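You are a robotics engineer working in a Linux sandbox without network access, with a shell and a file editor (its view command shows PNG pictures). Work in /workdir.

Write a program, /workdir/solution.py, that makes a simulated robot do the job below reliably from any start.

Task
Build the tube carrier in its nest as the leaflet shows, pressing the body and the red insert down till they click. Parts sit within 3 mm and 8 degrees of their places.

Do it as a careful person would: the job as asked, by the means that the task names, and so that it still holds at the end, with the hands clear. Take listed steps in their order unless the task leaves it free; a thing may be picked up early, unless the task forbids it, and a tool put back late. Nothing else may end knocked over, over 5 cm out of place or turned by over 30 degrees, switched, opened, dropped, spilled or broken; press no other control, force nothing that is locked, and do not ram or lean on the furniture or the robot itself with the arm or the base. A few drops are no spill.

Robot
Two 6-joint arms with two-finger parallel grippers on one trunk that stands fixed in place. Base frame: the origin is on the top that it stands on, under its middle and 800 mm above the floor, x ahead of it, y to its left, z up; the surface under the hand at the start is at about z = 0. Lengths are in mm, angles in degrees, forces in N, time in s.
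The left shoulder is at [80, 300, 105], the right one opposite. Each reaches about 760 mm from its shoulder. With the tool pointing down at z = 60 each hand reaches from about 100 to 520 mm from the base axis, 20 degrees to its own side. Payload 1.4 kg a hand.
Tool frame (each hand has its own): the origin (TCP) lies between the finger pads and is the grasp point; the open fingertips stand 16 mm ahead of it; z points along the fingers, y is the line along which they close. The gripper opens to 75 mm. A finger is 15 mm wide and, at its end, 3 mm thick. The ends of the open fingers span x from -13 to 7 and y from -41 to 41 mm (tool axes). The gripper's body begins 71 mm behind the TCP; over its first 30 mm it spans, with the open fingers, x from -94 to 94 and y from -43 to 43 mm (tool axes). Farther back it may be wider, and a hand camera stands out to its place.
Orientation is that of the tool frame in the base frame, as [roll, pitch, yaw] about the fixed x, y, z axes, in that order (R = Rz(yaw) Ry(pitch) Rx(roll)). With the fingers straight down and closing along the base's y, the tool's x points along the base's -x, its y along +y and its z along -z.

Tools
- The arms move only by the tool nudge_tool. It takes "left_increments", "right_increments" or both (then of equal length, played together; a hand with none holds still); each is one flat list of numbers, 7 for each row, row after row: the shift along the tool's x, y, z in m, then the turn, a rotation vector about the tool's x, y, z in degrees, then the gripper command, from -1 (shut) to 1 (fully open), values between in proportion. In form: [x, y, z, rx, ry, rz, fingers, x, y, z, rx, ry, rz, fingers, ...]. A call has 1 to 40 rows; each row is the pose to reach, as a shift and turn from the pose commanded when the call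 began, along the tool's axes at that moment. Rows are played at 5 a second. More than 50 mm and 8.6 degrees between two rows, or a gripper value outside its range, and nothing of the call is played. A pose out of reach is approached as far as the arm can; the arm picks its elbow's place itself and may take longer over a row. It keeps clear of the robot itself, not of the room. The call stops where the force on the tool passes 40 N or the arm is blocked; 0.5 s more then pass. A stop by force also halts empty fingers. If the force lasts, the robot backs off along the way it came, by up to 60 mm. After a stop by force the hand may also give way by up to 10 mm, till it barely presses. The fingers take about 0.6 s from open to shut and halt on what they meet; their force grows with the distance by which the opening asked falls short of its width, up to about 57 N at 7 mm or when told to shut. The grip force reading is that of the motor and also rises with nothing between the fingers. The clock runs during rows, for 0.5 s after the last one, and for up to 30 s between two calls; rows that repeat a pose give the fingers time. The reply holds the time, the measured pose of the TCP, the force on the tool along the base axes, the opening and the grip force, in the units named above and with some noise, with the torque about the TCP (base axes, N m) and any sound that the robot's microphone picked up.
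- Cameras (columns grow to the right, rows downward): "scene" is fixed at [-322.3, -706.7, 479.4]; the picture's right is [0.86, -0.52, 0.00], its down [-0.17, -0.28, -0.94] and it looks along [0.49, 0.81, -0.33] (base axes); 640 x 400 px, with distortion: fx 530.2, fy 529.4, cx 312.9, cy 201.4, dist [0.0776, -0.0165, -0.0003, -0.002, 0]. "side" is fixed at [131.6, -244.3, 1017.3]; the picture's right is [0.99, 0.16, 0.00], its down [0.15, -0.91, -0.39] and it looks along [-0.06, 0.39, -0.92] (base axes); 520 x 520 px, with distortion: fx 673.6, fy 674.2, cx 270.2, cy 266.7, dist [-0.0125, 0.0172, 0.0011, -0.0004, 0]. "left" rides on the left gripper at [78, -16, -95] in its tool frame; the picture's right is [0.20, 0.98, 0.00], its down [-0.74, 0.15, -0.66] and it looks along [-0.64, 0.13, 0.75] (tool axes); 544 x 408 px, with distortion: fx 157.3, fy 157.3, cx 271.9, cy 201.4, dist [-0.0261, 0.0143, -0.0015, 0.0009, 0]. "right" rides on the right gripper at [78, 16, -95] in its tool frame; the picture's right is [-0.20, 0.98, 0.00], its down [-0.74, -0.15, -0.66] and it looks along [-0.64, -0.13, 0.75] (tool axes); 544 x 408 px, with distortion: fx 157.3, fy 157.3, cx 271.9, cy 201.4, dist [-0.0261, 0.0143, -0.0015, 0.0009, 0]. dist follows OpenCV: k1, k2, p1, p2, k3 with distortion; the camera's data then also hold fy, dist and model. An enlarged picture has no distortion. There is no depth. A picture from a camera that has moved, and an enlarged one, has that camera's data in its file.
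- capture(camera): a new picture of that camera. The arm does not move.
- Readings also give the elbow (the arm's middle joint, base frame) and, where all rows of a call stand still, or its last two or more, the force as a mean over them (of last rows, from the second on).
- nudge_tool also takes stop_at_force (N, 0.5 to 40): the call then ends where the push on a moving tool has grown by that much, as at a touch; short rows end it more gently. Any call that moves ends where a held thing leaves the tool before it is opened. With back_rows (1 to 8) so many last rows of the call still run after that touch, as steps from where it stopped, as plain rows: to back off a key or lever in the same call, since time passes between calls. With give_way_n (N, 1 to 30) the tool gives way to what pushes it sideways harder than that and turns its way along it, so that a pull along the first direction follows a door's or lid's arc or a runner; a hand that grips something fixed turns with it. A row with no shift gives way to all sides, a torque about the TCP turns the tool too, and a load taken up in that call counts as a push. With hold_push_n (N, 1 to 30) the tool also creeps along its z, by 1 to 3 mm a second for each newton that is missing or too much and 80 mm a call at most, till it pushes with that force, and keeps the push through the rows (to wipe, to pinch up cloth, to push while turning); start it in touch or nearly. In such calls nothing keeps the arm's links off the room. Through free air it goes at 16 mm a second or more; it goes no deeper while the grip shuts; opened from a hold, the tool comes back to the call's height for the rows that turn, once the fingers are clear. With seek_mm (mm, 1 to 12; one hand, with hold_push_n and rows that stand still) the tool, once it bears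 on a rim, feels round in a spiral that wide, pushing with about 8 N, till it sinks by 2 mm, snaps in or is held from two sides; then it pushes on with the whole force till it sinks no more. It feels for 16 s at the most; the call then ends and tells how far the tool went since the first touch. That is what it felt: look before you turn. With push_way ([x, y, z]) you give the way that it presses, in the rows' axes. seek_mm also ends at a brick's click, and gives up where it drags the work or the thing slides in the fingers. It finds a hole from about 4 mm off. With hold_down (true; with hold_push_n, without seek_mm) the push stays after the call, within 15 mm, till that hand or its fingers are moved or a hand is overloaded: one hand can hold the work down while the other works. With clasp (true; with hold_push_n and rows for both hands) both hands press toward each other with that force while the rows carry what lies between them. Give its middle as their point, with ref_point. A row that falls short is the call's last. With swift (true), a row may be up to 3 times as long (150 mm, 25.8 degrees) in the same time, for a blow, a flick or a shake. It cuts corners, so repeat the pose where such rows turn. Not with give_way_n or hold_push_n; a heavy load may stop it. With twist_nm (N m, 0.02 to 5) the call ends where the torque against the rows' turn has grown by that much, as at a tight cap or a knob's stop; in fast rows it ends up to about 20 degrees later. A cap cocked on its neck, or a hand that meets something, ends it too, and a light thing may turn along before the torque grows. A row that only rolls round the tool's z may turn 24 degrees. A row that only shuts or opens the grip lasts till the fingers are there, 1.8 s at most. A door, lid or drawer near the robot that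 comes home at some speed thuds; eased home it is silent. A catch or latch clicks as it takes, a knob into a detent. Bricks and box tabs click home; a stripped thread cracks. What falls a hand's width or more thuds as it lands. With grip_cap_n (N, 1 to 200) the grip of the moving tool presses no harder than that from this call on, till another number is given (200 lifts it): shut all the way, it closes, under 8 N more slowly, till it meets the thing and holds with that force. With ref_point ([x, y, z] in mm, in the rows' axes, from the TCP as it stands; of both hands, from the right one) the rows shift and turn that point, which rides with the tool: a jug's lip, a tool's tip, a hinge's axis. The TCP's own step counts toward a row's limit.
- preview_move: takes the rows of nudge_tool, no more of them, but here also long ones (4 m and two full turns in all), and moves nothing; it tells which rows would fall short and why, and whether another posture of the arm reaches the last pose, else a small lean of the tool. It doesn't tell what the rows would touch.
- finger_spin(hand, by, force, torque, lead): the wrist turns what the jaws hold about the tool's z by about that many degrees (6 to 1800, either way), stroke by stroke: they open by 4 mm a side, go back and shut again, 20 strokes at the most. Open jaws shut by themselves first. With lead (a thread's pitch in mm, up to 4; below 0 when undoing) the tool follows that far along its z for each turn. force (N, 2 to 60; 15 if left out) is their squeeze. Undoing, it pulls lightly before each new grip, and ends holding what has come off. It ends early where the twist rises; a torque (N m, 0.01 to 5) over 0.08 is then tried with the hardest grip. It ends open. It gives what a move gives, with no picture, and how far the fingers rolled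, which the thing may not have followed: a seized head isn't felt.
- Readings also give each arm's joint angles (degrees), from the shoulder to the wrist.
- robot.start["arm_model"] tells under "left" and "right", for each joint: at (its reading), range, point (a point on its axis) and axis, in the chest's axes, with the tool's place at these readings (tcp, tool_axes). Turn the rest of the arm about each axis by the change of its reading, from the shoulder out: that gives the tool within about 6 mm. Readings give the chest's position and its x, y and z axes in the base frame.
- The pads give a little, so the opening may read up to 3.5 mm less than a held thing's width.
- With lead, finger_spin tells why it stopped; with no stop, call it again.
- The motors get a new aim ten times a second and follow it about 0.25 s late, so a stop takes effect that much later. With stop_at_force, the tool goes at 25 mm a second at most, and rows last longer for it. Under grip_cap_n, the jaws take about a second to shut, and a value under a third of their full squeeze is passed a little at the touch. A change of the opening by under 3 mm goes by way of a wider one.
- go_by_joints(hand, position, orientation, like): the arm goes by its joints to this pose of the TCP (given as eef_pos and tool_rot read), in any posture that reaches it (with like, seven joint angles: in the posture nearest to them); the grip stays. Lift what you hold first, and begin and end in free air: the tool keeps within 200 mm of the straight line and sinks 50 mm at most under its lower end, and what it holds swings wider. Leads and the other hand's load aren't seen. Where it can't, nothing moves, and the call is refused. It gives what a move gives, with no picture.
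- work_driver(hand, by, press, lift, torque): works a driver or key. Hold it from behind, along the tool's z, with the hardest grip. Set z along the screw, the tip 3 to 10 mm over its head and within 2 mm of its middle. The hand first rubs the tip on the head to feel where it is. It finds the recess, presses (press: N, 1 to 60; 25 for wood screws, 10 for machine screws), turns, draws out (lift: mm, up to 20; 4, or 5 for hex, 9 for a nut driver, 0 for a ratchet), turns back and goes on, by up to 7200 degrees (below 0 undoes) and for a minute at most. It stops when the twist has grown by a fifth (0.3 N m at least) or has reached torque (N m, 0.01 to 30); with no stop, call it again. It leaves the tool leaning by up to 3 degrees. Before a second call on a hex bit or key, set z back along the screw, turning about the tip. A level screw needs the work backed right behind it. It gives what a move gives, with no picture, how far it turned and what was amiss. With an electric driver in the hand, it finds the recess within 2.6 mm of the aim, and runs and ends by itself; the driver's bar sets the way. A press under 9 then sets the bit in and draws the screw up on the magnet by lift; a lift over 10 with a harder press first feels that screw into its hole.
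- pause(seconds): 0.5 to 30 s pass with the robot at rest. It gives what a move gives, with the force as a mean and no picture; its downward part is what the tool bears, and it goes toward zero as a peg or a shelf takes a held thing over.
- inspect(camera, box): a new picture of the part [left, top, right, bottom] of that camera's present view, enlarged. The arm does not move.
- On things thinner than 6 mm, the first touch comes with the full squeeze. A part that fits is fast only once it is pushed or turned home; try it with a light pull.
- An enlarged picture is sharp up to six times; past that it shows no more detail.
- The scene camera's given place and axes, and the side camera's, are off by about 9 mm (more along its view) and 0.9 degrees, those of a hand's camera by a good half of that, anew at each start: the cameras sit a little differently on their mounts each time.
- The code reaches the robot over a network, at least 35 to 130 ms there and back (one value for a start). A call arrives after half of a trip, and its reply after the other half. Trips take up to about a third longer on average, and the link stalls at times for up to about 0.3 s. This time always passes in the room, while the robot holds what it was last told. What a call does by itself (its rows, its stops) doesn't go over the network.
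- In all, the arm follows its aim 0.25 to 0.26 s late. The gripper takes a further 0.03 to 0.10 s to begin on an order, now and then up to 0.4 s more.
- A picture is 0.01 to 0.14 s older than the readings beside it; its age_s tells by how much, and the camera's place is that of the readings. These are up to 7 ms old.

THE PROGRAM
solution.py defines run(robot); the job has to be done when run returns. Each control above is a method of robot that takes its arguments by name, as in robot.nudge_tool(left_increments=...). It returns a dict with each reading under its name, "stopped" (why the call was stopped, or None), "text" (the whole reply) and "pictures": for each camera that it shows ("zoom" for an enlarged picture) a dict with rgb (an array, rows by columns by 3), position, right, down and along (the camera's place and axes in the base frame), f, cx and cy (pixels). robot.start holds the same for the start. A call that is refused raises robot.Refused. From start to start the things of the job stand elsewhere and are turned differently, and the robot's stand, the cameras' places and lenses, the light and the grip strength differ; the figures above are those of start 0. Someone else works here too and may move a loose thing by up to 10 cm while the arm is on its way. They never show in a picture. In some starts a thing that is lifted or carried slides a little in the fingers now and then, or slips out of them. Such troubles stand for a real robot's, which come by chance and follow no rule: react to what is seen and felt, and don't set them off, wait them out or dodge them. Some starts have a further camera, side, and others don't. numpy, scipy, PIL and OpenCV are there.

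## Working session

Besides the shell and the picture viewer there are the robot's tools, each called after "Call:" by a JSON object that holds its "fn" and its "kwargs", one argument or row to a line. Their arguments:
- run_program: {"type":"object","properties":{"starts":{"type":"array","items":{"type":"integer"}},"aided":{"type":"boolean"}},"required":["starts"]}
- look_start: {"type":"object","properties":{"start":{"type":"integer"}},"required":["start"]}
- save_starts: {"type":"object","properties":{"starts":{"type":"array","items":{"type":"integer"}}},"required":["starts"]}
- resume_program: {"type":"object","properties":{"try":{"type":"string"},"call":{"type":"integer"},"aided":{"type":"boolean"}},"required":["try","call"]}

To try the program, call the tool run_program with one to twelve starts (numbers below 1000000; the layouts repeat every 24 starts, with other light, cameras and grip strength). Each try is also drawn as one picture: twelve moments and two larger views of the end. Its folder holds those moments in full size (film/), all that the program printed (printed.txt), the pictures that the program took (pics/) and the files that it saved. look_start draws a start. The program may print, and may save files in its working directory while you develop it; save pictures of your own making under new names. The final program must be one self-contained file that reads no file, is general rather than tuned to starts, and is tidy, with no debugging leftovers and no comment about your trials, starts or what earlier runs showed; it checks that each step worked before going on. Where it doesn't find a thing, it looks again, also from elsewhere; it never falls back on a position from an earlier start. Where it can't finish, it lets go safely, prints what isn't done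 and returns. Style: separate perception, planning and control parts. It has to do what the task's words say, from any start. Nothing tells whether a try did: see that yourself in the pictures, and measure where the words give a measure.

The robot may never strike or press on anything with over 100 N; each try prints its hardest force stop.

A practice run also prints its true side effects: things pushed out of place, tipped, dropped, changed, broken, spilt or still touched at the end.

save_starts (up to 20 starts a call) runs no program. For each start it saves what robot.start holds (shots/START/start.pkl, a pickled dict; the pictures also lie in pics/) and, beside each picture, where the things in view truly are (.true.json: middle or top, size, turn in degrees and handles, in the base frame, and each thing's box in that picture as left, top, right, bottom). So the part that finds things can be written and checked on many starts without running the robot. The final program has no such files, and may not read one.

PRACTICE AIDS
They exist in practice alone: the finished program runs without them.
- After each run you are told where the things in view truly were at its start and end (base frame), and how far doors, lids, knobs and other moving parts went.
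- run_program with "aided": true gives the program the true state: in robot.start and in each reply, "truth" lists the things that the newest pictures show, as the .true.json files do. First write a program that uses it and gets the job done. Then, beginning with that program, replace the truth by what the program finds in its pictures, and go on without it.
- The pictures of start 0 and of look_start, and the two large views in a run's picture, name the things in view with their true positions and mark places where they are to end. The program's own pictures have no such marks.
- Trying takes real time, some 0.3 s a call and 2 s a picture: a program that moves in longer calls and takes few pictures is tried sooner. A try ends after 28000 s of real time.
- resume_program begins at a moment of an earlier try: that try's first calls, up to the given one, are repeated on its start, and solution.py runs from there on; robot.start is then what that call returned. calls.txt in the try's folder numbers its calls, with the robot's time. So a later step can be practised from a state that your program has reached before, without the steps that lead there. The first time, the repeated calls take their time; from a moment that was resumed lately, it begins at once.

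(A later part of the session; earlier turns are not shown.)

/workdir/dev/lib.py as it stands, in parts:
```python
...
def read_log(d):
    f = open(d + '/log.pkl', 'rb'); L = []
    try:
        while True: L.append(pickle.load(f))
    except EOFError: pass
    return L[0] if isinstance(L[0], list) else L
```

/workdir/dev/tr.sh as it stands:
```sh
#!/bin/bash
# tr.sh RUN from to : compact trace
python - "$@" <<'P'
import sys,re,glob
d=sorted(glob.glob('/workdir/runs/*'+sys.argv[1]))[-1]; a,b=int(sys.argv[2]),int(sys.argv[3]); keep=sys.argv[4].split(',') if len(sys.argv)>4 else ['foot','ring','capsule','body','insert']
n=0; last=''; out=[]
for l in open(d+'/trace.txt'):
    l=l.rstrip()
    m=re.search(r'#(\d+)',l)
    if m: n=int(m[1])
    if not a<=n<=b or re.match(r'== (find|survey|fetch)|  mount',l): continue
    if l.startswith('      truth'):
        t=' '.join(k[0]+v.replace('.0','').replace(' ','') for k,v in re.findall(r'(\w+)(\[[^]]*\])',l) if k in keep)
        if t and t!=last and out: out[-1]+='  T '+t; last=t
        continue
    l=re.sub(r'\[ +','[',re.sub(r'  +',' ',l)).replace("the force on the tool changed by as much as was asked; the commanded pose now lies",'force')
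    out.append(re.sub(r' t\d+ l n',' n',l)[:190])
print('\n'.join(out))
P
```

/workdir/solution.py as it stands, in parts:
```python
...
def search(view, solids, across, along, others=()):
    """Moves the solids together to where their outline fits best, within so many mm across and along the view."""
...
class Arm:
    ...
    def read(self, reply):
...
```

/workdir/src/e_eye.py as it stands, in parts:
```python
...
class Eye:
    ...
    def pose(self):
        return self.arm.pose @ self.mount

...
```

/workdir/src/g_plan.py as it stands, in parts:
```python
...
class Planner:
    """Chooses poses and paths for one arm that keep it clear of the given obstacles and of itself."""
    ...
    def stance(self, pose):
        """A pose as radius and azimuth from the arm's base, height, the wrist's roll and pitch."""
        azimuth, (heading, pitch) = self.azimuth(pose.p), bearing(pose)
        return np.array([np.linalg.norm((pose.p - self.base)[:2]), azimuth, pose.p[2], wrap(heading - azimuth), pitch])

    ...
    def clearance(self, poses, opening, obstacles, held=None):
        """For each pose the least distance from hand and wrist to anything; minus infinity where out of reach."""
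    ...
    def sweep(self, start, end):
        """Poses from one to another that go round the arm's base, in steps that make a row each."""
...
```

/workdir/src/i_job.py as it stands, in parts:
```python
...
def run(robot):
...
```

```bash
cd /workdir && dev/tr.sh 034_start50 236 410 insert | cut -c1-200
```

```text
 #236 n2 d[0.3 -1. 37.6] g42 -> p[294. 302.9 70.2] F[0. -0.2 0.9] op42.7  T i[293,304,14]
 #237 n1 d[1.1 0.5 3.1] g42 -> p[292.6 303.4 65.9] F[0.3 0.2 -0.3] op42.7
 #238 n1 d[1. -0.6 -1.2] g42 -> p[292.8 301.4 66.1] F[-0.7 0.4 -0.5] op42.7
 #239 look insert p[292.7 301.4 2.6] lean[-0.1 -0.3] sup 0.87 in tool [0.1 0. 63.5]
 #240 n1 d[-0.2 0. 12.5] g42 -> p[293.2 301. 54.8] F[0.3 0.8 0. ] op42.7
 #241 n1 d[-0.4 0.4 1.2] g42 -> p[292.8 301.3 53. ] F[0.6 -0.9 0.5] op42.7
 #242 look insert p[292.8 302. 2.2] lean[-0.1 -0.3] sup 0.86 in tool [-0.6 0.1 50.8]
 #243 n1 d[-0.7 0.1 2.3] g42 -> p[292.1 301.4 50.3] F[-0.5 0.1 -0.4] op42.7
 #244 n1 d[-0.8 -0.5 -0.4] g42 -> p[292. 301.9 49.8] F[-0.5 0.1 0.2] op42.7
 #245 n1 d[-0.5 -0.7 -0.9] g42 -> p[293.4 302.3 50.6] F[-0.8 0.6 0.2] op42.7
 #246 look insert p[292.7 302.8 2.3] lean[-0. -0.4] sup 0.85 in tool [-0.2 0.6 48.4]
 #247 n5 d[-0.7 0.6 9.9] g42 feel -> p[294.1 302.9 43. ] F[0. -0.2 0.3] op42.7
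 #248 n1 d[0.1 0.8 2.2] g42 -> p[293.3 302.8 40. ] F[0.3 0.1 -0.7] op42.7
 #249 n1 d[-0.1 0.3 -0.8] g42 -> p[292.9 303.8 40.1] F[-1.3 -0.2 -0.4] op42.7
 #250 n1 d[0.4 -0.2 -0.7] g42 -> p[293. 303.8 40.1] F[1.2 -1. -0.1] op42.7
 #251 look insert p[292.6 303.3 2.2] lean[-0.1 -0.4] sup 0.85 in tool [0.7 0. 37.8]
 #252 n2 d[0. 0. 0.] g0 -> p[292.7 304.2 40.1] F[0.2 -0.1 0. ] op25.6  T i[293,305,14]
 shut True op 25.6 want 26.4 upright pitch -0
 #253 n2 d[0.1 0. -20. ] g0 -> p[291.9 303.5 58.1] F[-0.9 -1. -0.9] op25.6  T i[292,304,32]
 #254 look || held insert p[0.9 -0. 38.2] lean[0.5 -0.2] sup 0.77
 #255 n3 d[-0.1 0.3 -46.9] g0 -> p[292.1 302.7 106.5] F[-0.4 -0.2 -1.4] op25.6  T i[292,304,80]
== place insert #255 t320
 #257 n21 d[183.5 54.7 -9.4] g0 -> p[248.6 201.3 111.7] F[-0.5 -0.8 0.3] op0.0 {'stopped': 'stopped in row 14 (left hand): the held thing left the tool; the commanded pose is now the measure  T i[216,
#257 !! place: the insert is not in the fingers
== recover #257 t323
 #258 n2 d[0. 0. 0.] g38 -> p[248.6 201.2 111.8] F[0.8 -0.5 -0.2] op38.0
== pick insert #258 t324
== get_over insert #258 t324
 #260 identify [('ring', 0.88), ('insert', 0.84), ('body', 0.79), ('foot', 0.68)] [216. 227. 0.] -> None
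 #261 recognise near [179.4 147.8 63. ] -> insert p[168.6 157.7 82.4] lean[56.9 -0.3] sup 0.35 axis [9.9 -0.1 1.2] mid [182.5 157.6 84. ] ev -5 no
 #262 recognise near [215. 226. 10.6] -> insert p[213.5 224.6 32. ] lean[0.1 -0.3] sup 0.86 axis [0. -0. -10.] mid [213.5 224.6 18. ] ev 31 OK
 way [166. -24. 105. -52.1 42. ] clear 34 merit 5 open 34
 #264 n15 d[35.2 33.4 6.2] g34 -> p[210.2 233.6 103.6] F[0.5 -0.2 -0.4] op34.2
 #266 look nest p[184.3 151. 7.8] lean[-0.4 0.7] sup 0.90 | foot [-0.3 0.6 -0. ] 0.64 | body [-0.2 0.5 17. ] 0.85
 #267 recognise near [213.5 224.6 18. ] -> insert p[215.7 230. 31.1] lean[1.2 -1.4] sup 0.88 axis [0.2 -0.2 -10. ] mid [216. 229.7 17.1] ev 41 OK
 #268 identify [('ring', 0.87), ('insert', 0.79)] [225. 207. 0.] -> None
 refreshed trunk trunk p[-7.4 -7.4 5.1] lean[1.1 1.3] sup 0.64 clutter ['ring p[225. 207. 0.] lean[0. 0.] sup 0.00'] leaflet [354.7 289.6 3.1]
 way [165.8 -22.1 105. -52.1 42. ] clear 19 merit 2 open 34
 #270 n1 d[1.4 4.2 -3.1] g34 -> p[215. 237.4 106.8] F[0.6 -0.8 0.9] op34.2
== grip #270 t381
 #271 look insert p[215.9 230.4 31.5] lean[1.1 -1.3] sup 0.87 in tool [45.4 -2.3 60.4]
 #272 n2 d[26.9 -1.6 28. ] g34 -> p[213.5 238.5 67.6] F[-0.8 0.9 1.1] op34.2
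 #273 look insert p[216.2 229.2 30.1] lean[0.9 -1. ] sup 0.83 in tool [18. -0.6 34.3]
 #274 n1 d[8.7 -0.4 11. ] g34 -> p[214.6 237.3 53.9] F[0.3 0.8 0. ] op34.2
 #275 n1 d[0.2 -0.6 0.2] g34 -> p[214.2 237.2 53.7] F[-0.8 0.4 -0.1] op34.2
 #276 look insert p[215.9 228.1 30. ] lean[0.5 -0.7] sup 0.76 in tool [9.1 -1.3 23.7]
 #277 n1 d[1.3 -0.7 2.5] g34 -> p[213.2 235.5 51.6] F[-0.3 0. -0.2] op34.2
 #278 n1 d[0.6 0.3 0.4] g34 -> p[213.2 235.5 51.6] F[0.3 -0.2 0.6] op34.2
 #279 n1 d[0.6 0.3 0.4] g34 -> p[213.6 235.6 50.5] F[0.3 1.2 0.6] op34.2
 #280 look insert p[215.7 228.7 30. ] lean[0.6 -0.4] sup 0.76 in tool [8.5 -0.3 20. ]
 #281 n8 d[10.9 -0.3 10.9] g34 feel -> p[211.7 236. 33.8] F[1.9 -0.3 0.9] op34.2
 #282 n1 d[-1. 1.1 -0.9] g34 -> p[211.8 235.9 33.7] F[-0.7 0.6 -0.5] op34.2
 #283 n1 d[-1. 1.1 -1. ] g34 -> p[212.7 235.8 35. ] F[0.5 0.7 0.8] op34.2
 #284 n1 d[0. 0.6 -0.2] g34 -> p[213.9 236.8 36. ] F[0.1 -0.3 0. ] op34.2
 #285 look insert p[216.1 229.4 29.9] lean[0.6 -0.4] sup 0.69 in tool [-1.6 -0. 9.8]
 #286 n2 d[0. 0. 0.] g0 -> p[214.1 237.1 35.6] F[0. -0.8 0.1] op17.3
 shut True op 17.3 want 18.4 upright pitch -138
 #287 n2 d[-13.3 0. -14.9] g0 -> p[214.4 236.1 55.6] F[0.7 0.1 -0.3] op17.3  T i[216,228,34]
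 #288 look || held insert p[-2. -0.1 9.3] lean[38.1 -0.3] sup 0.73
 #289 n3 d[-33.2 0.4 -36.5] g0 -> p[212.9 237.7 105. ] F[-0.1 -0.2 -1.1] op17.3  T i[215,229,83]
== set_down #289 t398
 #291 n32 d[44.2 75.3 -38.4] g0 -> p[270.2 313.3 105.4] F[-0.1 -0.1 -0.1] op0.0 {'stopped': 'stopped in row 32 (left hand): the held thing left the tool; the commanded pose is now the measur  T i[267,
#291 !! set_down: the insert is not in the fingers
== recover #291 t412
 #292 n2 d[0. 0. 0.] g29 -> p[270.2 313.1 105.4] F[0.1 0.1 0.4] op29.1
== pick insert #292 t414
== get_over insert #292 t414
 #294 identify [('insert', 0.6)] [270. 321. 0.] -> None
 #295 recognise near [266. 328. 10.6] -> insert p[267.3 342.1 12.8] lean[-3.6 -56. ] sup 0.77 axis [-0.6 -9.8 2. ] mid [266.4 328.4 15.6] ev 18 OK
 way [205.7 3.1 105. 83.2 42. ] clear 33 merit 14 open 42
 #297 n13 d[1.1 5.1 1.3] g42 -> p[266. 311.2 106.8] F[-0.3 0.5 -0.4] op41.8
 #299 recognise near [266.4 328.4 15.6] -> insert p[265.6 337.3 10.5] lean[-3.5 -55.8] sup 0.71 axis [-0.6 -9.7 2.2] mid [264.8 323.7 13.5] ev 41 OK
 #300 identify [('insert', 0.78), ('ring', 0.71), ('foot', 0.68), ('body', 0.67), ('ring', 0.54)] [264. 303. 0.] -> None
 refreshed trunk trunk p[-7.4 -7.4 5.1] lean[1.1 1.3] sup 0.64 clutter [] leaflet [348.9 302.4 -2.4]
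 way [203.9 1.8 105. 84.5 42. ] clear 52 merit 14 open 42
 #302 n1 d[4.8 2.1 -1.9] g42 -> p[262. 308. 103.3] F[-1. 0.1 -1. ] op41.8
== grip #302 t451
 #303 look insert p[265.3 337.5 10.1] lean[-3.5 -55.8] sup 0.69 in tool [40.6 -2.4 89. ]
 #304 n2 d[26. -1.4 27.4] g42 -> p[264.9 305.2 67.2] F[0.7 0.1 0.8] op41.8
 #305 n1 d[0.5 1. 1.8] g42 -> p[263.1 305.6 64.8] F[0.5 -0.1 0.2] op41.8
 #306 n1 d[-1. -0.2 -0.1] g42 -> p[263.2 306.5 64.7] F[0.2 0. 0.5] op41.8
 #307 look insert p[265.6 337.8 9.4] lean[-3.3 -55.8] sup 0.76 in tool [14. -1.3 62. ]
 #308 n1 d[8.5 -0.6 9.7] g42 -> p[264.4 305.9 54.1] F[0.4 0.1 0. ] op41.8
 #309 n1 d[1. 0.4 2. ] g42 -> p[263.9 306.7 51.8] F[-0.2 -0.3 0.7] op41.8
 #310 look insert p[265.9 337.6 9.1] lean[-3.4 -55.8] sup 0.76 in tool [5.8 -0.3 52.5]
 #311 n1 d[1.8 -0.1 2. ] g42 -> p[263.4 307.6 48.4] F[-0.2 -0.5 0. ] op41.8
 #312 n1 d[-0. -0.5 -0.9] g42 -> p[263.3 307.5 48.2] F[0.6 -0.3 0.4] op41.8
 #313 n1 d[-0.2 -0.6 -1. ] g42 -> p[263.4 307.9 48.2] F[-0.9 -0.5 -0.5] op41.8
 #314 look insert p[265.9 338.5 9.1] lean[-3.3 -55.8] sup 0.77 in tool [3.6 -1.1 49.5]
 #315 n13 d[16.7 -1.1 17.9] g42 feel -> p[265.8 306.9 25. ] F[0. -0.5 0. ] op41.8
 #316 n1 d[0.5 1. 1.1] g42 -> p[265.4 306.8 24.3] F[-0.4 -0.3 0.3] op41.8
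 #317 n1 d[0. 0.8 0.7] g42 -> p[263.7 307.3 22.6] F[0.9 0.2 0.6] op41.8
 #318 n1 d[-0.9 -0.3 -0.7] g42 -> p[263.6 307.6 22.7] F[-0.6 0.4 0.3] op41.8
 #319 look insert p[265.9 338.4 8.7] lean[-3.1 -55.9] sup 0.67 in tool [-13.4 -0.6 31.1]
 #320 n2 d[0. 0. -0.] g0 -> p[263.5 308.4 23. ] F[0.2 -0.1 0.2] op25.6  T i[266,329,13]
 shut True op 25.6 want 26.4 upright pitch -35
 #321 n2 d[-13.5 0.3 -14.7] g0 -> p[262.3 309.1 41.3] F[-0.5 0.3 -0.5] op25.6  T i[265,330,31]  T i[265,329,31]
 #322 look || held insert p[-12.9 -0.1 30.5] lean[33.3 -0.2] sup 0.58
 #323 n4 d[-43.1 1.3 -46.9] g0 -> p[263.4 308.8 105.6] F[0.2 -0.4 -0.3] op26.2  T i[266,334,20]
== set_down #323 t472  T i[261,283,14]
 #325 n13 d[-4.2 -5.6 4.5] g0 -> p[262.9 308.3 106.4] F[0.2 0.4 0.1] op0.0 {'stopped': 'stopped in row 1 (left hand): the held thing left the tool; the commanded pose is now the measured one
#325 !! set_down: the insert is not in the fingers
== recover #325 t475
 #326 n2 d[0. 0. 0.] g38 -> p[262.9 308.4 106.4] F[-0.6 -0.2 -0.6] op37.9
== pick insert #326 t476
== get_over insert #326 t476
 #328 identify [('ring', 0.9), ('insert', 0.75)] [256. 294. 0.] -> None
 #329 identify [('ring', 0.79), ('insert', 0.78), ('body', 0.54)] [259. 275. 0.] -> None
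 #330 recognise near [259. 274. 10.6] -> insert p[258.7 278.1 30. ] lean[-0.7 0.5] sup 0.84 axis [-0.1 0.1 -10. ] mid [258.5 278.2 16. ] ev 49 OK
 way [194.9 -4.4 105. -51.8 42. ] clear 44 merit 5 open 34
 #332 n29 d[18.8 7.2 -15.1] g34 -> p[253.7 284.8 104. ] F[-1. -0.7 0. ] op33.9
 #334 recognise near [258.5 278.2 16. ] -> insert p[260.3 285.7 31.3] lean[1.5 -0.5] sup 0.83 axis [0.3 -0.1 -10. ] mid [260.7 285.5 17.3] ev 37 OK
 #335 identify [('ring', 0.87), ('insert', 0.76)] [277. 269. 0.] -> None
 refreshed trunk trunk p[-7.4 -7.4 5.1] lean[1.1 1.3] sup 0.64 clutter ['ring p[277. 269. 0.] lean[0. 0.] sup 0.00'] leaflet [351.8 292.3 3.4]
 way [194.9 -2.6 105. -41.5 42. ] clear 19 merit 3 open 34
 #337 n2 d[2.8 4.3 -3.9] g34 -> p[255.6 291.1 107.1] F[0.3 -0.2 0. ] op33.9
== grip #337 t527
 #338 look insert p[259.9 285.5 31.5] lean[1.4 -0.3] sup 0.81 in tool [45.4 -1.7 60.9]
 #339 n2 d[27. -1.3 28.4] g34 -> p[254.4 291.7 68.5] F[-0.5 -0.5 0.4] op33.9
 #340 n1 d[0.5 -0.7 0.3] g34 -> p[253.9 291.4 67.3] F[0.1 0.8 -0.2] op33.9
 #341 n1 d[-0.4 -0.3 -0.6] g34 -> p[253.8 291.3 67.8] F[0.3 0. -0.1] op33.9
 #342 look insert p[260.4 284.3 30.2] lean[1.3 -0. ] sup 0.79 in tool [18.1 -0.8 34.3]
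 #343 n1 d[8.8 -0.6 11.1] g34 -> p[253.6 291. 54.6] F[1.3 1.3 0.6] op33.9
 #344 n1 d[-0. -0.3 1.3] g34 -> p[253.6 289.6 53.8] F[0.2 -0.3 0.4] op33.9
 #345 look insert p[260.1 284.1 30.1] lean[0.9 0.3] sup 0.74 in tool [9.5 0.5 23.3]
 #346 n1 d[1.5 0.2 2.2] g34 -> p[255.1 289. 52. ] F[0.3 0.2 0.1] op33.9
 #347 n1 d[1.1 -0.2 0.2] g34 -> p[253.3 289.1 49.5] F[-0.3 0.3 0.9] op33.9
 #348 n1 d[-1.3 0.6 -1.1] g34 -> p[253.4 289. 49.7] F[-0.5 -0.1 0.1] op33.9
 #349 look insert p[260. 284.6 30.3] lean[0.5 0.4] sup 0.74 in tool [7.2 1.3 19.7]
 #350 n8 d[9.6 1.3 10.6] g34 feel -> p[255.2 290.9 36.8] F[1.1 -0.1 0.5] op33.9
 #351 n1 d[0.9 -0.8 1. ] g34 -> p[253.6 290.3 35.1] F[0.8 -0.7 1.3] op33.9
 #352 n1 d[-0.6 0.2 0.1] g34 -> p[254.3 290. 35.5] F[-0.4 -0.3 -0.3] op33.9
 #353 look insert p[259.9 284.7 30.1] lean[0.6 0.3] sup 0.67 in tool [-2.1 0.1 9.1]
 #354 n2 d[-0. 0. 0.] g0 -> p[254.4 290.5 35.3] F[0.3 -0.7 1.1] op17.4  T i[261,282,14]
 shut True op 17.4 want 18.4 upright pitch -138
 #355 n2 d[-13.3 -0.1 -14.9] g0 -> p[254.4 289.9 54. ] F[0.2 -0.3 -0.3] op17.4  T i[261,282,33]
 #356 look || held insert p[-2.2 -0. 9. ] lean[38.2 0.1] sup 0.66
 #357 n3 d[-34.1 0.2 -37.9] g0 -> p[254.5 288.6 104.5] F[-0.1 0.2 -1.2] op17.4  T i[261,282,83]
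== set_down #357 t546
 #359 n29 d[41.7 61.2 -37.9] g0 -> p[259. 347.6 105.6] F[0.6 0.8 0.5] op0.1 {'stopped': 'stopped in row 22 (left hand): the held thing left the tool; the commanded pose is now the measured o  T i[330,
#359 !! set_down: the insert is not in the fingers
== recover #359 t552
 #360 n2 d[0. -0. 0.] g29 -> p[259.2 347.4 105.8] F[0.3 0.6 0.4] op28.9
== pick insert #360 t554
== get_over insert #360 t554
 #363 n13 d[81.2 -20.1 -2.6] g75 -> p[241.7 266.9 124.5] F[-0.1 -0.3 0.7] op75.0
 #365 identify [('ring', 0.76), ('insert', 0.74), ('body', 0.55), ('foot', 0.54)] [327. 427. 0.] -> None
 #366 recognise near [183.7 152.1 60.8] -> insert p[177.1 153. 29.4] lean[23.5 -51.8] sup 0.99 axis [4.1 -9. 1.2] mid [182.8 140.3 31.1] ev 11 no
 #367 recognise near [325. 424. 10.6] -> insert p[328.2 428.5 30.3] lean[0.8 0.7] sup 0.91 axis [0.1 0.1 -10. ] mid [328.4 428.6 16.3] ev 40 OK
 way [290.6 26.4 105. -30.7 42. ] clear 28 merit 5 open 34
 #369 n8 d[-50. 173.1 19.5] g34 -> p[321.3 430. 106.2] F[-1. -0.2 0.9] op34.9
 #371 recognise near [328.4 428.6 16.3] -> insert p[327.6 436.8 32.2] lean[1.5 1.1] sup 0.84 axis [0.3 0.2 -10. ] mid [328. 437.1 18.2] ev 37 OK
 #372 identify [('ring', 0.8), ('insert', 0.7)] [353. 439. 0.] -> None
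 refreshed trunk trunk p[-7.4 -7.4 5.1] lean[1.1 1.3] sup 0.64 clutter ['ring p[353. 439. 0.] lean[0. 0.] sup 0.00'] leaflet [344.7 290. 4.2]
 way [293.3 27.6 105. -20.5 42. ] clear 21 merit 3 open 34
 #374 n2 d[2.3 5.6 -0.4] g34 -> p[319.9 435.7 103.9] F[-0.1 -0.7 0.1] op34.9
== grip #374 t608
 #375 look insert p[328. 435.3 32.2] lean[1.3 1.3] sup 0.85 in tool [42. -2.2 58.6]
 #376 n2 d[23.9 -1.7 25.9] g34 -> p[320.4 435.4 71.1] F[0.3 -0.7 0.1] op34.9
 #377 n1 d[2.2 -1.1 1.3] g34 -> p[318.9 433.5 67.3] F[-0.1 0.2 0.3] op34.9
 #378 n1 d[-1.2 0.1 -0.8] g34 -> p[319.3 432.8 67.4] F[-0.3 0.7 -1.1] op34.9
 #379 look insert p[328.6 435.3 31.4] lean[1.2 1.2] sup 0.68 in tool [17. 1. 33.2]
 #380 n1 d[7.8 0.5 9.9] g34 -> p[321.1 433.4 57.2] F[0.1 0.3 0.5] op34.9
 #381 n1 d[1.9 0.4 1.5] g34 -> p[320.5 433.8 54.4] F[0. 0.3 -0.1] op34.9
 #382 look insert p[328.9 435.9 30.5] lean[1. 1.3] sup 0.59 in tool [9.7 0.7 23.5]
 #383 n1 d[1.8 0.4 2.3] g34 -> p[320.6 434.6 52.2] F[0. 0.5 0.2] op34.9
 #384 look insert p[328.8 436.5 30.5] lean[1. 1.2] sup 0.59 in tool [8.4 0.6 21.7]
 #385 n9 d[10.8 0.6 12.7] g34 feel -> p[320.8 436.2 34.7] F[-1.1 -0.5 0.6] op34.9
 #386 n1 d[-0.7 -0.5 -0.6] g34 -> p[321. 435.8 34.7] F[-0.1 0.1 -0.4] op34.9
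 #387 n1 d[-0.6 -0.2 -0.7] g34 -> p[321.1 435.5 35.1] F[0.2 0. -0.1] op34.9
 #388 look insert p[328.8 435.8 30.6] lean[0.7 1.1] sup 0.62 in tool [-2.6 -0.7 8.5]
 #389 n2 d[0. -0. 0.] g0 -> p[321. 435.3 35.9] F[0.2 0.9 1.2] op17.6  T i[330,434,14]
 shut True op 17.6 want 18.4 upright pitch -139
 #390 n1 d[-13.2 -0.1 -15. ] g0 -> p[319.1 433.2 53.6] F[-1. -0.3 -1.3] op17.6  T i[328,432,32]
 #391 look || held insert p[-2.5 0. 8.7] lean[37.9 0.7] sup 0.52
 #392 n3 d[-34.3 0.5 -38.3] g0 -> p[318.9 433.6 103.9] F[-0.2 -0.3 -0.9] op17.6  T i[328,432,82]
== set_down #392 t625
 #394 n22 d[50.5 -53.5 -47.2] g0 -> p[257.8 372.8 107.1] F[0. 1.3 -0.6] op17.6  T i[264,356,92]
 #395 n3 d[-31. 0.2 44.4] g0 -> p[257.4 374.1 52.6] F[0. 0.6 0.4] op17.6  T i[265,357,38]
 #396 n28 d[-31.3 0.3 45.2] g0 feel -> p[257.3 372.2 30.8] F[-0.5 0.9 0.4] op17.6 {'stopped': "stopped in row 17 (left hand): force on the row's line, as far along as the tool got"}  T i[265,355,17]
 #397 n2 d[0. 0. 0.] g30 -> p[257.5 372.9 30.2] F[1.6 -0.3 -0.9] op29.5  T i[260,364,12]
 #398 n4 d[43.2 -0.3 -61. ] g30 -> p[258.1 373. 102.6] F[1. -0.2 -0.4] op29.5
== pick insert #398 t639
== get_over insert #398 t639
 way [211.1 15.6 105. 0. 0. ] clear 29 merit 18 open 42
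 #400 n17 d[15.4 0.8 8. ] g42 -> p[263.1 356.3 106.9] F[0.6 0.1 0.6] op42.6
 #402 recognise near [262.7 356.5 17.1] -> insert p[254.2 377.5 11.6] lean[17.4 -53.2] sup 0.78 axis [3. -9.3 2.1] mid [258.5 364.5 14.7] ev 19 OK
 refreshed trunk trunk p[-7.4 -7.4 5.1] lean[1.1 1.3] sup 0.64 clutter [] leaflet [350.9 297.4 -1.2]
 way [209.4 13.7 105. 94.4 33. ] clear 42 merit 13 open 42
 way [209.4 13.7 105. 94.4 33. ] clear 42 merit 13 open 42
 #404 n17 d[1.6 -6.5 1.9] g42 -> p[261.8 349.2 103.8] F[0.3 0.1 1.2] op42.6
 #406 recognise near [258.5 364.5 14.7] -> insert p[254.8 374.3 10.9] lean[18.3 -52.9] sup 0.71 axis [3.2 -9.2 2.1] mid [259.2 361.4 13.9] ev 37 OK
 #407 identify [('insert', 0.8), ('ring', 0.79), ('body', 0.76), ('foot', 0.71)] [267. 341. 0.] -> None
 refreshed trunk trunk p[-7.4 -7.4 5.1] lean[1.1 1.3] sup 0.64 clutter [] leaflet [346.8 292.4 -2. ]
 way [209.6 13.5 105. 95.5 22. ] clear 48 merit 12 open 42
 #409 n2 d[0.3 -1.7 -1.6] g42 -> p[264.2 349.4 105.7] F[1.5 -0.3 0.1] op42.6
== grip #409 t682
 #410 look insert p[256.2 375.1 11. ] lean[18.3 -52.8] sup 0.74 in tool [11.4 -1.5 97.8]
```

```bash
cd /workdir; cat src/b_shapes.py
```

```text
# ======================================================================================================
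# Shapes of the parts and of the fingers
# ======================================================================================================

class Turned:
    """A solid of revolution. Its section is a list of (radius, height over its underside), anticlockwise. Its tint
    weighs the logarithms of red, green and blue so that it stands out from grey in light and shade alike."""

    def __init__(self, name, section, tint=None, reversible=False):
        self.name, self.section, self.tint, self.reversible = name, np.array(section, float), tint, reversible
        self.radius, self.height = self.section.max(axis=0)

    def end_radius(self, top):
        r, z = self.section.T
        return r[np.abs(z - top * self.height) < 5].max()

    def restings(self):
        """The directions that its axis may have after a fall: on either end, aslant, wedged, or on its side."""
        slope = (self.end_radius(True) - self.end_radius(False)) / self.height
        standing = [Z] + [polar(0.35, azimuth, 1) for azimuth in range(0, 360, 45)]
        wedged = [polar(1, azimuth, 1) for azimuth in range(0, 360, 30)]
        lying = [polar(1, azimuth, slope) for azimuth in range(0, 180 if self.reversible else 360, 15)]
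        return unit(np.array(standing + wedged + lying + ([] if self.reversible else [-axis for axis in standing])))

    def contains(self, points):
        squares, z = points[..., 0] ** 2 + points[..., 1] ** 2, points[..., 2]
        close = (squares < self.radius ** 2) & (z > 0) & (z < self.height)
        r, z, inside = np.sqrt(squares[close]), z[close], False
        for (r0, z0), (r1, z1) in zip(self.section, np.roll(self.section, -1, axis=0)):
            if z0 != z1:
                inside ^= ((z0 > z) != (z1 > z)) & (r < r0 + (z - z0) * (r1 - r0) / (z1 - z0) - 1e-3)
        close[close] = inside
        return close

    def edges(self, eye):
        """Points and tangents of its rims, and of its flanks' silhouettes as seen from the eye."""
        points, tangents = [], []
        eye_radius, eye_azimuth = np.hypot(eye[0], eye[1]), np.degrees(np.arctan2(eye[1], eye[0]))
        for (r, z), (r_next, z_next) in zip(self.section, np.roll(self.section, -1, axis=0)):
            if r == 0:
                continue
            angles = np.linspace(0, 2 * np.pi, int(30 + 4 * r), endpoint=False)
            radial = np.column_stack([np.cos(angles), np.sin(angles), 0 * angles])
            points.append(r * radial + z * Z)
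            tangents.append(np.cross(Z, radial))
            if r_next == r < eye_radius and z_next > z + 3:
                heights = np.arange(z + 0.5, z_next - 0.4, 0.8)[:, None]
                for side in (-1, 1):
                    points.append(polar(r, eye_azimuth + side * np.degrees(np.arccos(r / eye_radius))) + heights * Z)
                    tangents.append(np.tile(Z, (len(heights), 1)))
        return np.concatenate(points), np.concatenate(tangents)


class Fingers:
    """Both fingers in the tool frame, at a given opening."""
    TIP = 16.0
    CORNERS = np.array([(-4.5, 0, TIP), (7, 0, TIP)])
    STROKES = (((7, 3.3, 13), (7, 7.04, -8), 20), ((7, 11.03, -20), (7, 16.04, -32), 10),
               ((6.7, 1.3, 15.7), (6.7, 2.0, 15.7), 4), ((5, 0.16, 15.5), (-3, 0.16, 15.5), 8),
               ((-5.47, 0.16, 14), (-17.9, 0.16, 0), 16))

    def __init__(self, opening):
        self.half, self.tint = opening / 2, None

    @staticmethod
    def section(back):
        """A finger's least x and its thickness, so far behind its tip."""
        least_x = np.maximum(-4.5 - np.maximum(0.9 * back, 1.5 * back - 28), -94)
        return least_x, 3.3 + np.maximum(0.18 * back, 0.42 * back - 6)

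    def contains(self, points):
        x, depth, back = points[..., 0], np.abs(points[..., 1]) - self.half, self.TIP - points[..., 2]
        least_x, thickness = self.section(back)
        return (back > -0.4) & (depth > -0.2) & (depth < thickness) & (x < 7.5) & (x > least_x)

    def surface(self, side):
        """Points over both faces of one finger."""
        points = []
        for back in (0, 6, 13, 21, 30, 40, 51, 63, 75, 87):
            least_x, thickness = self.section(back)
            for x in np.linspace(least_x, 7, 3 + back // 15):
                points += [(x, side * (self.half + depth), self.TIP - back) for depth in (0, min(thickness, 28))]
        return np.array(points)

    def edges(self, eye):
        points, tangents = [], []
        for side in (-1, 1):
            for start, end, count in self.STROKES:
                stroke = (np.linspace(start, end, count) + self.half * Y) * (1, side, 1)
                points.append(stroke)
                tangents.append(np.tile(unit(stroke[-1] - stroke[0]), (count, 1)))
        return np.concatenate(points), np.concatenate(tangents)


SHAPES = {shape.name: shape for shape in (
    Turned('trunk', [(0, 0), (50, 0), (50, 45), (0, 45)]),
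    Turned('nest', [(20.15, 0), (26.55, 0), (26.55, 5.6), (20.15, 6)]),
    Turned('foot', [(0, 1.7), (18.5, 1.7), (18.5, 5), (16.5, 5), (16.5, 9.5), (18.5, 9.5), (18.5, 12.2),
                    (16.5, 12.2), (16.5, 14.7), (18.5, 14.7), (18.5, 17), (13.45, 17), (12.45, 9), (0, 9)]),
    Turned('ring', [(6.55, 0), (11, 0), (11.85, 0.8), (11.85, 11.1), (11, 12), (7.5, 12)], tint=(0.6, 0.2, -0.8)),
    Turned('capsule', [(0, 0), (5.05, 0), (5.9, 0.9), (5.9, 11.1), (5.05, 12), (0, 12)],
           tint=(-0.7, 0, 0.7), reversible=True),
    Turned('body', [(13, 0), (16.2, 0), (16.2, 27.5), (14.65, 29), (10.8, 29), (9.8, 8.5), (0, 8.5), (0, 4.5),
                    (12.4, 4.5)]),
    Turned('insert', [(6.9, 0), (8.2, 0), (9.2, 1), (9.2, 20), (13.2, 20), (13.2, 27.4), (12.6, 28), (10.25, 28),
                      (6.9, 23)], tint=(0.8, -0.5, -0.3)))}
NEST_PLATE = 6.0
ORDER = ('foot', 'ring', 'capsule', 'body', 'insert')


@dataclass(frozen=True)
class Fit:
    """How a part goes in. Heights count from the nest's plate."""
    host: str           # what it goes into or onto
    seat: float         # the height of its underside at the end
    mouth: float        # the height at which its underside has to be in line
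    rim: float          # the height at which the fingertips would meet the host
    play: float         # how far it can sit off the host's axis
    grip_depth: float   # how far down its side the fingers reach
    catch: float = 0    # how far over its seat it rests on its catch
    clicks: int = 0     # how many catches hold in the carrier once its own has clicked


FITS = {'foot': Fit('nest', 0, 6, 6, 1.7, 8.5),
        'ring': Fit('foot', 9, 17, 17, 1.4, 6),
        'capsule': Fit('ring', 9, 21, 21, 0.8, 6),
        'body': Fit('foot', 17, 21, 17, 0.3, 14, catch=4, clicks=1),
        'insert': Fit('body', 26, 46, 46, 0.3, 5.5, catch=1.5, clicks=2)}
```

```bash
cd /workdir && cat > dev/an46.py <<'E'
import glob,re,collections
cnt=collections.Counter()
for d in sorted(glob.glob('/workdir/runs/0[23]*')):
    try: T=open(d+'/trace.txt').read().split('\n')
    except: continue
    ev=[]; last=None; name=None
    for l in T:
        if l.startswith('  shut True'): last=None
        m=re.search(r'held (\w+) p\[([^]]*)\]',l)
        if m:
            p=[float(x) for x in m[2].split()]
            if last and (abs(p[2]-last[2])>1.5 or abs(p[0]-last[0])>1.5): ev.append('%s slid x%.1f z%.1f'%(m[1],p[0]-last[0],p[2]-last[2]))
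            last=p
        m=re.search(r'#(\d+) !! (\w+): the (\w+) is not in',l)
        if m: ev.append('DROP %s %s'%(m[3],m[2])); cnt[m[3]]+=1
    src=open(d+'/solution.py').read()
    if ev: print(d.split('/')[-1],'SAB' if 'sabot' in src.lower() or '_DROP' in src else '',ev)
print(cnt)
E
python dev/an46.py | cut -c1-330; cat dev/drop.py | head -30
```

```text
025_start20 SAB ['DROP capsule place', 'capsule slid x2.8 z-3.3', 'capsule slid x-1.9 z2.2']
025_start23 SAB ['DROP foot place']
027_start13 SAB ['capsule slid x2.0 z-2.3']
027_start17 SAB ['capsule slid x1.2 z-1.7']
027_start18 SAB ['DROP ring pick', 'capsule slid x1.7 z-2.3']
027_start19 SAB ['DROP ring pick', 'capsule slid x1.6 z-2.0']
027_start20 SAB ['DROP foot place', 'DROP foot put_in']
027_start37 SAB ['capsule slid x1.3 z-1.7', 'DROP body place']
028_start2 SAB ['capsule slid x1.8 z-2.8', 'capsule slid x-1.7 z2.3', 'DROP insert place', 'DROP insert set_down']
028_start21 SAB ['capsule slid x2.5 z-3.7']
028_start22 SAB ['capsule slid x1.9 z-2.6', 'capsule slid x-1.8 z2.1']
029_start0 SAB ['DROP ring put_in', 'DROP capsule put_in']
029_start1 SAB ['DROP foot put_in', 'DROP capsule place', 'capsule slid x1.5 z-2.2', 'DROP body put_in', 'DROP insert pick']
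029_start3 SAB ['DROP foot put_in', 'DROP capsule put_in']
029_start4 SAB ['DROP ring place', 'capsule slid x2.0 z-2.1', 'body slid x1.4 z10.4']
029_start5 SAB ['DROP foot put_in', 'DROP capsule pick', 'capsule slid x-1.5 z2.4', 'body slid x-0.7 z9.7']
029_start6 SAB ['DROP ring put_in', 'DROP capsule pick', 'capsule slid x-0.3 z1.7']
029_start7 SAB ['DROP capsule place', 'DROP capsule set_down', 'body slid x-0.2 z10.5']
029_start8 SAB ['DROP ring put_in', 'capsule slid x1.3 z-1.8', 'DROP insert put_in']
031_start25 SAB ['DROP foot pick', 'DROP foot place', 'capsule slid x-1.7 z2.5', 'capsule slid x1.4 z-2.6', 'DROP body put_in']
031_start27 SAB ['DROP ring put_in', 'capsule slid x-1.8 z2.1', 'DROP body put_in']
031_start33 SAB ['DROP ring put_in', 'DROP insert put_in']
031_start34 SAB ['capsule slid x-2.0 z1.2', 'DROP body put_in', 'DROP insert pick']
031_start35 SAB ['DROP ring place', 'DROP insert pick', 'DROP insert set_down']
031_start38 SAB ['DROP foot place', 'DROP foot set_down', 'DROP body place', 'DROP body place', 'DROP insert pick']
031_start40 SAB ['DROP ring put_in', 'capsule slid x1.2 z-1.6', 'DROP insert put_in']
031_start47 SAB ['capsule slid x2.4 z-3.3', 'body slid x0.0 z11.3', 'DROP insert put_in']
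034_start48  ['DROP capsule put_in']
034_start50  ['DROP insert place', 'DROP insert set_down', 'DROP insert set_down', 'DROP insert set_down']
034_start51  ['capsule slid x3.4 z-4.6']
034_start52  ['capsule slid x1.5 z-1.9', 'capsule slid x-1.4 z1.8']
034_start53  ['DROP capsule pick', 'capsule slid x1.6 z-2.2', 'capsule slid x-1.2 z1.6', 'capsule slid x1.7 z-1.9']
034_start55  ['capsule slid x3.8 z-4.7']
034_start56  ['DROP ring place', 'DROP ring place', 'capsule slid x1.5 z-2.9']
034_start59  ['ring slid x0.0 z1.7']
Counter({'insert': 15, 'ring': 12, 'capsule': 10, 'foot': 10, 'body': 7})
import random, os
_rng = random.Random(int(_time.time() * 1000) + os.getpid())
_plan = {n: _rng.randint(0, 7) for n in _rng.sample(ORDER, 2)}
_s('SABOTAGE plan', _plan)
_play = Arm.play
def _sab_play(self, poses, **o):
    n = self.held and self.held.shape.name
    if n in _plan and not o:
        _plan[n] -= 1
        if _plan[n] < 0:
            del _plan[n]
            k = _rng.randrange(len(poses)); origin = self.pose
            a = self.rows(origin, poses[:k + 2])['left_increments']; rows = np.reshape(a, (-1, 7)); rows[k:, 6] = 2 * (self.opening + 5) / 75 - 1
            self.read(self.robot.nudge_tool(left_increments=rows.ravel().tolist()))
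            _s('#%d SABOTAGE drop %s at' % (_N[0], n), self.pose.p)
            return _play(self, [self.pose] * 3)
    return _play(self, poses, **o)
Arm.play = _sab_play
```

```bash
cd /workdir && cat >> dev/an45.py <<'E'
E
cat > dev/an47.py <<'E'
import os
os.environ['OMP_NUM_THREADS']='1'
exec(open('/workdir/dev/lib.py').read())
L=read_log('/workdir/runs/034_start54')
class Stop(BaseException): pass
class R:
    start=L[0][2]; i=0
    class Refused(Exception): pass
    def __getattr__(s,n):
        def f(**k):
            R.i+=1
            if R.i>=18: raise Stop
            assert L[R.i][0]==n,(R.i,n,L[R.i][0])
            return L[R.i][2]
        return f
old=Planner.paths
def paths(self,start,end,opening,obstacles,held):
    if R.i>=17:
        a,b=self.stance(start),self.stance(end)
        for radius in (130,145,160,190):
            for az in (a[1],(a[1]+b[1])/2,b[1]):
                print(radius,round(az),[round(float(np.nan_to_num(self.clearance(self.sweep(start,s)+self.sweep(s,end),opening,obstacles,held).min(),neginf=-99))) for s in [self.pose((radius,az,125,roll,0)) for roll in (-80,-40,0,40,80)]])
    yield from old(self,start,end,opening,obstacles,held)
Planner.paths=paths
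try: run(R())
except Stop: pass
E
python dev/an47.py
```

```text
130 -85 [9, 8, 5, 4, 3]
130 -99 [-3, 0, 4, 3, 3]
130 -113 [-10, -10, -6, 3, 3]
145 -85 [6, 3, 1, 1, 1]
145 -99 [-7, -5, -2, -1, 0]
145 -113 [-14, -14, -11, -3, -1]
160 -85 [3, -2, -2, -2, -1]
160 -99 [-11, -11, -9, -5, -3]
160 -113 [-17, -18, -18, -10, -5]
190 -85 [-7, -10, -12, -11, -9]
190 -99 [-20, -27, -25, -18, -13]
190 -113 [-26, -32, -35, -27, -17]
```

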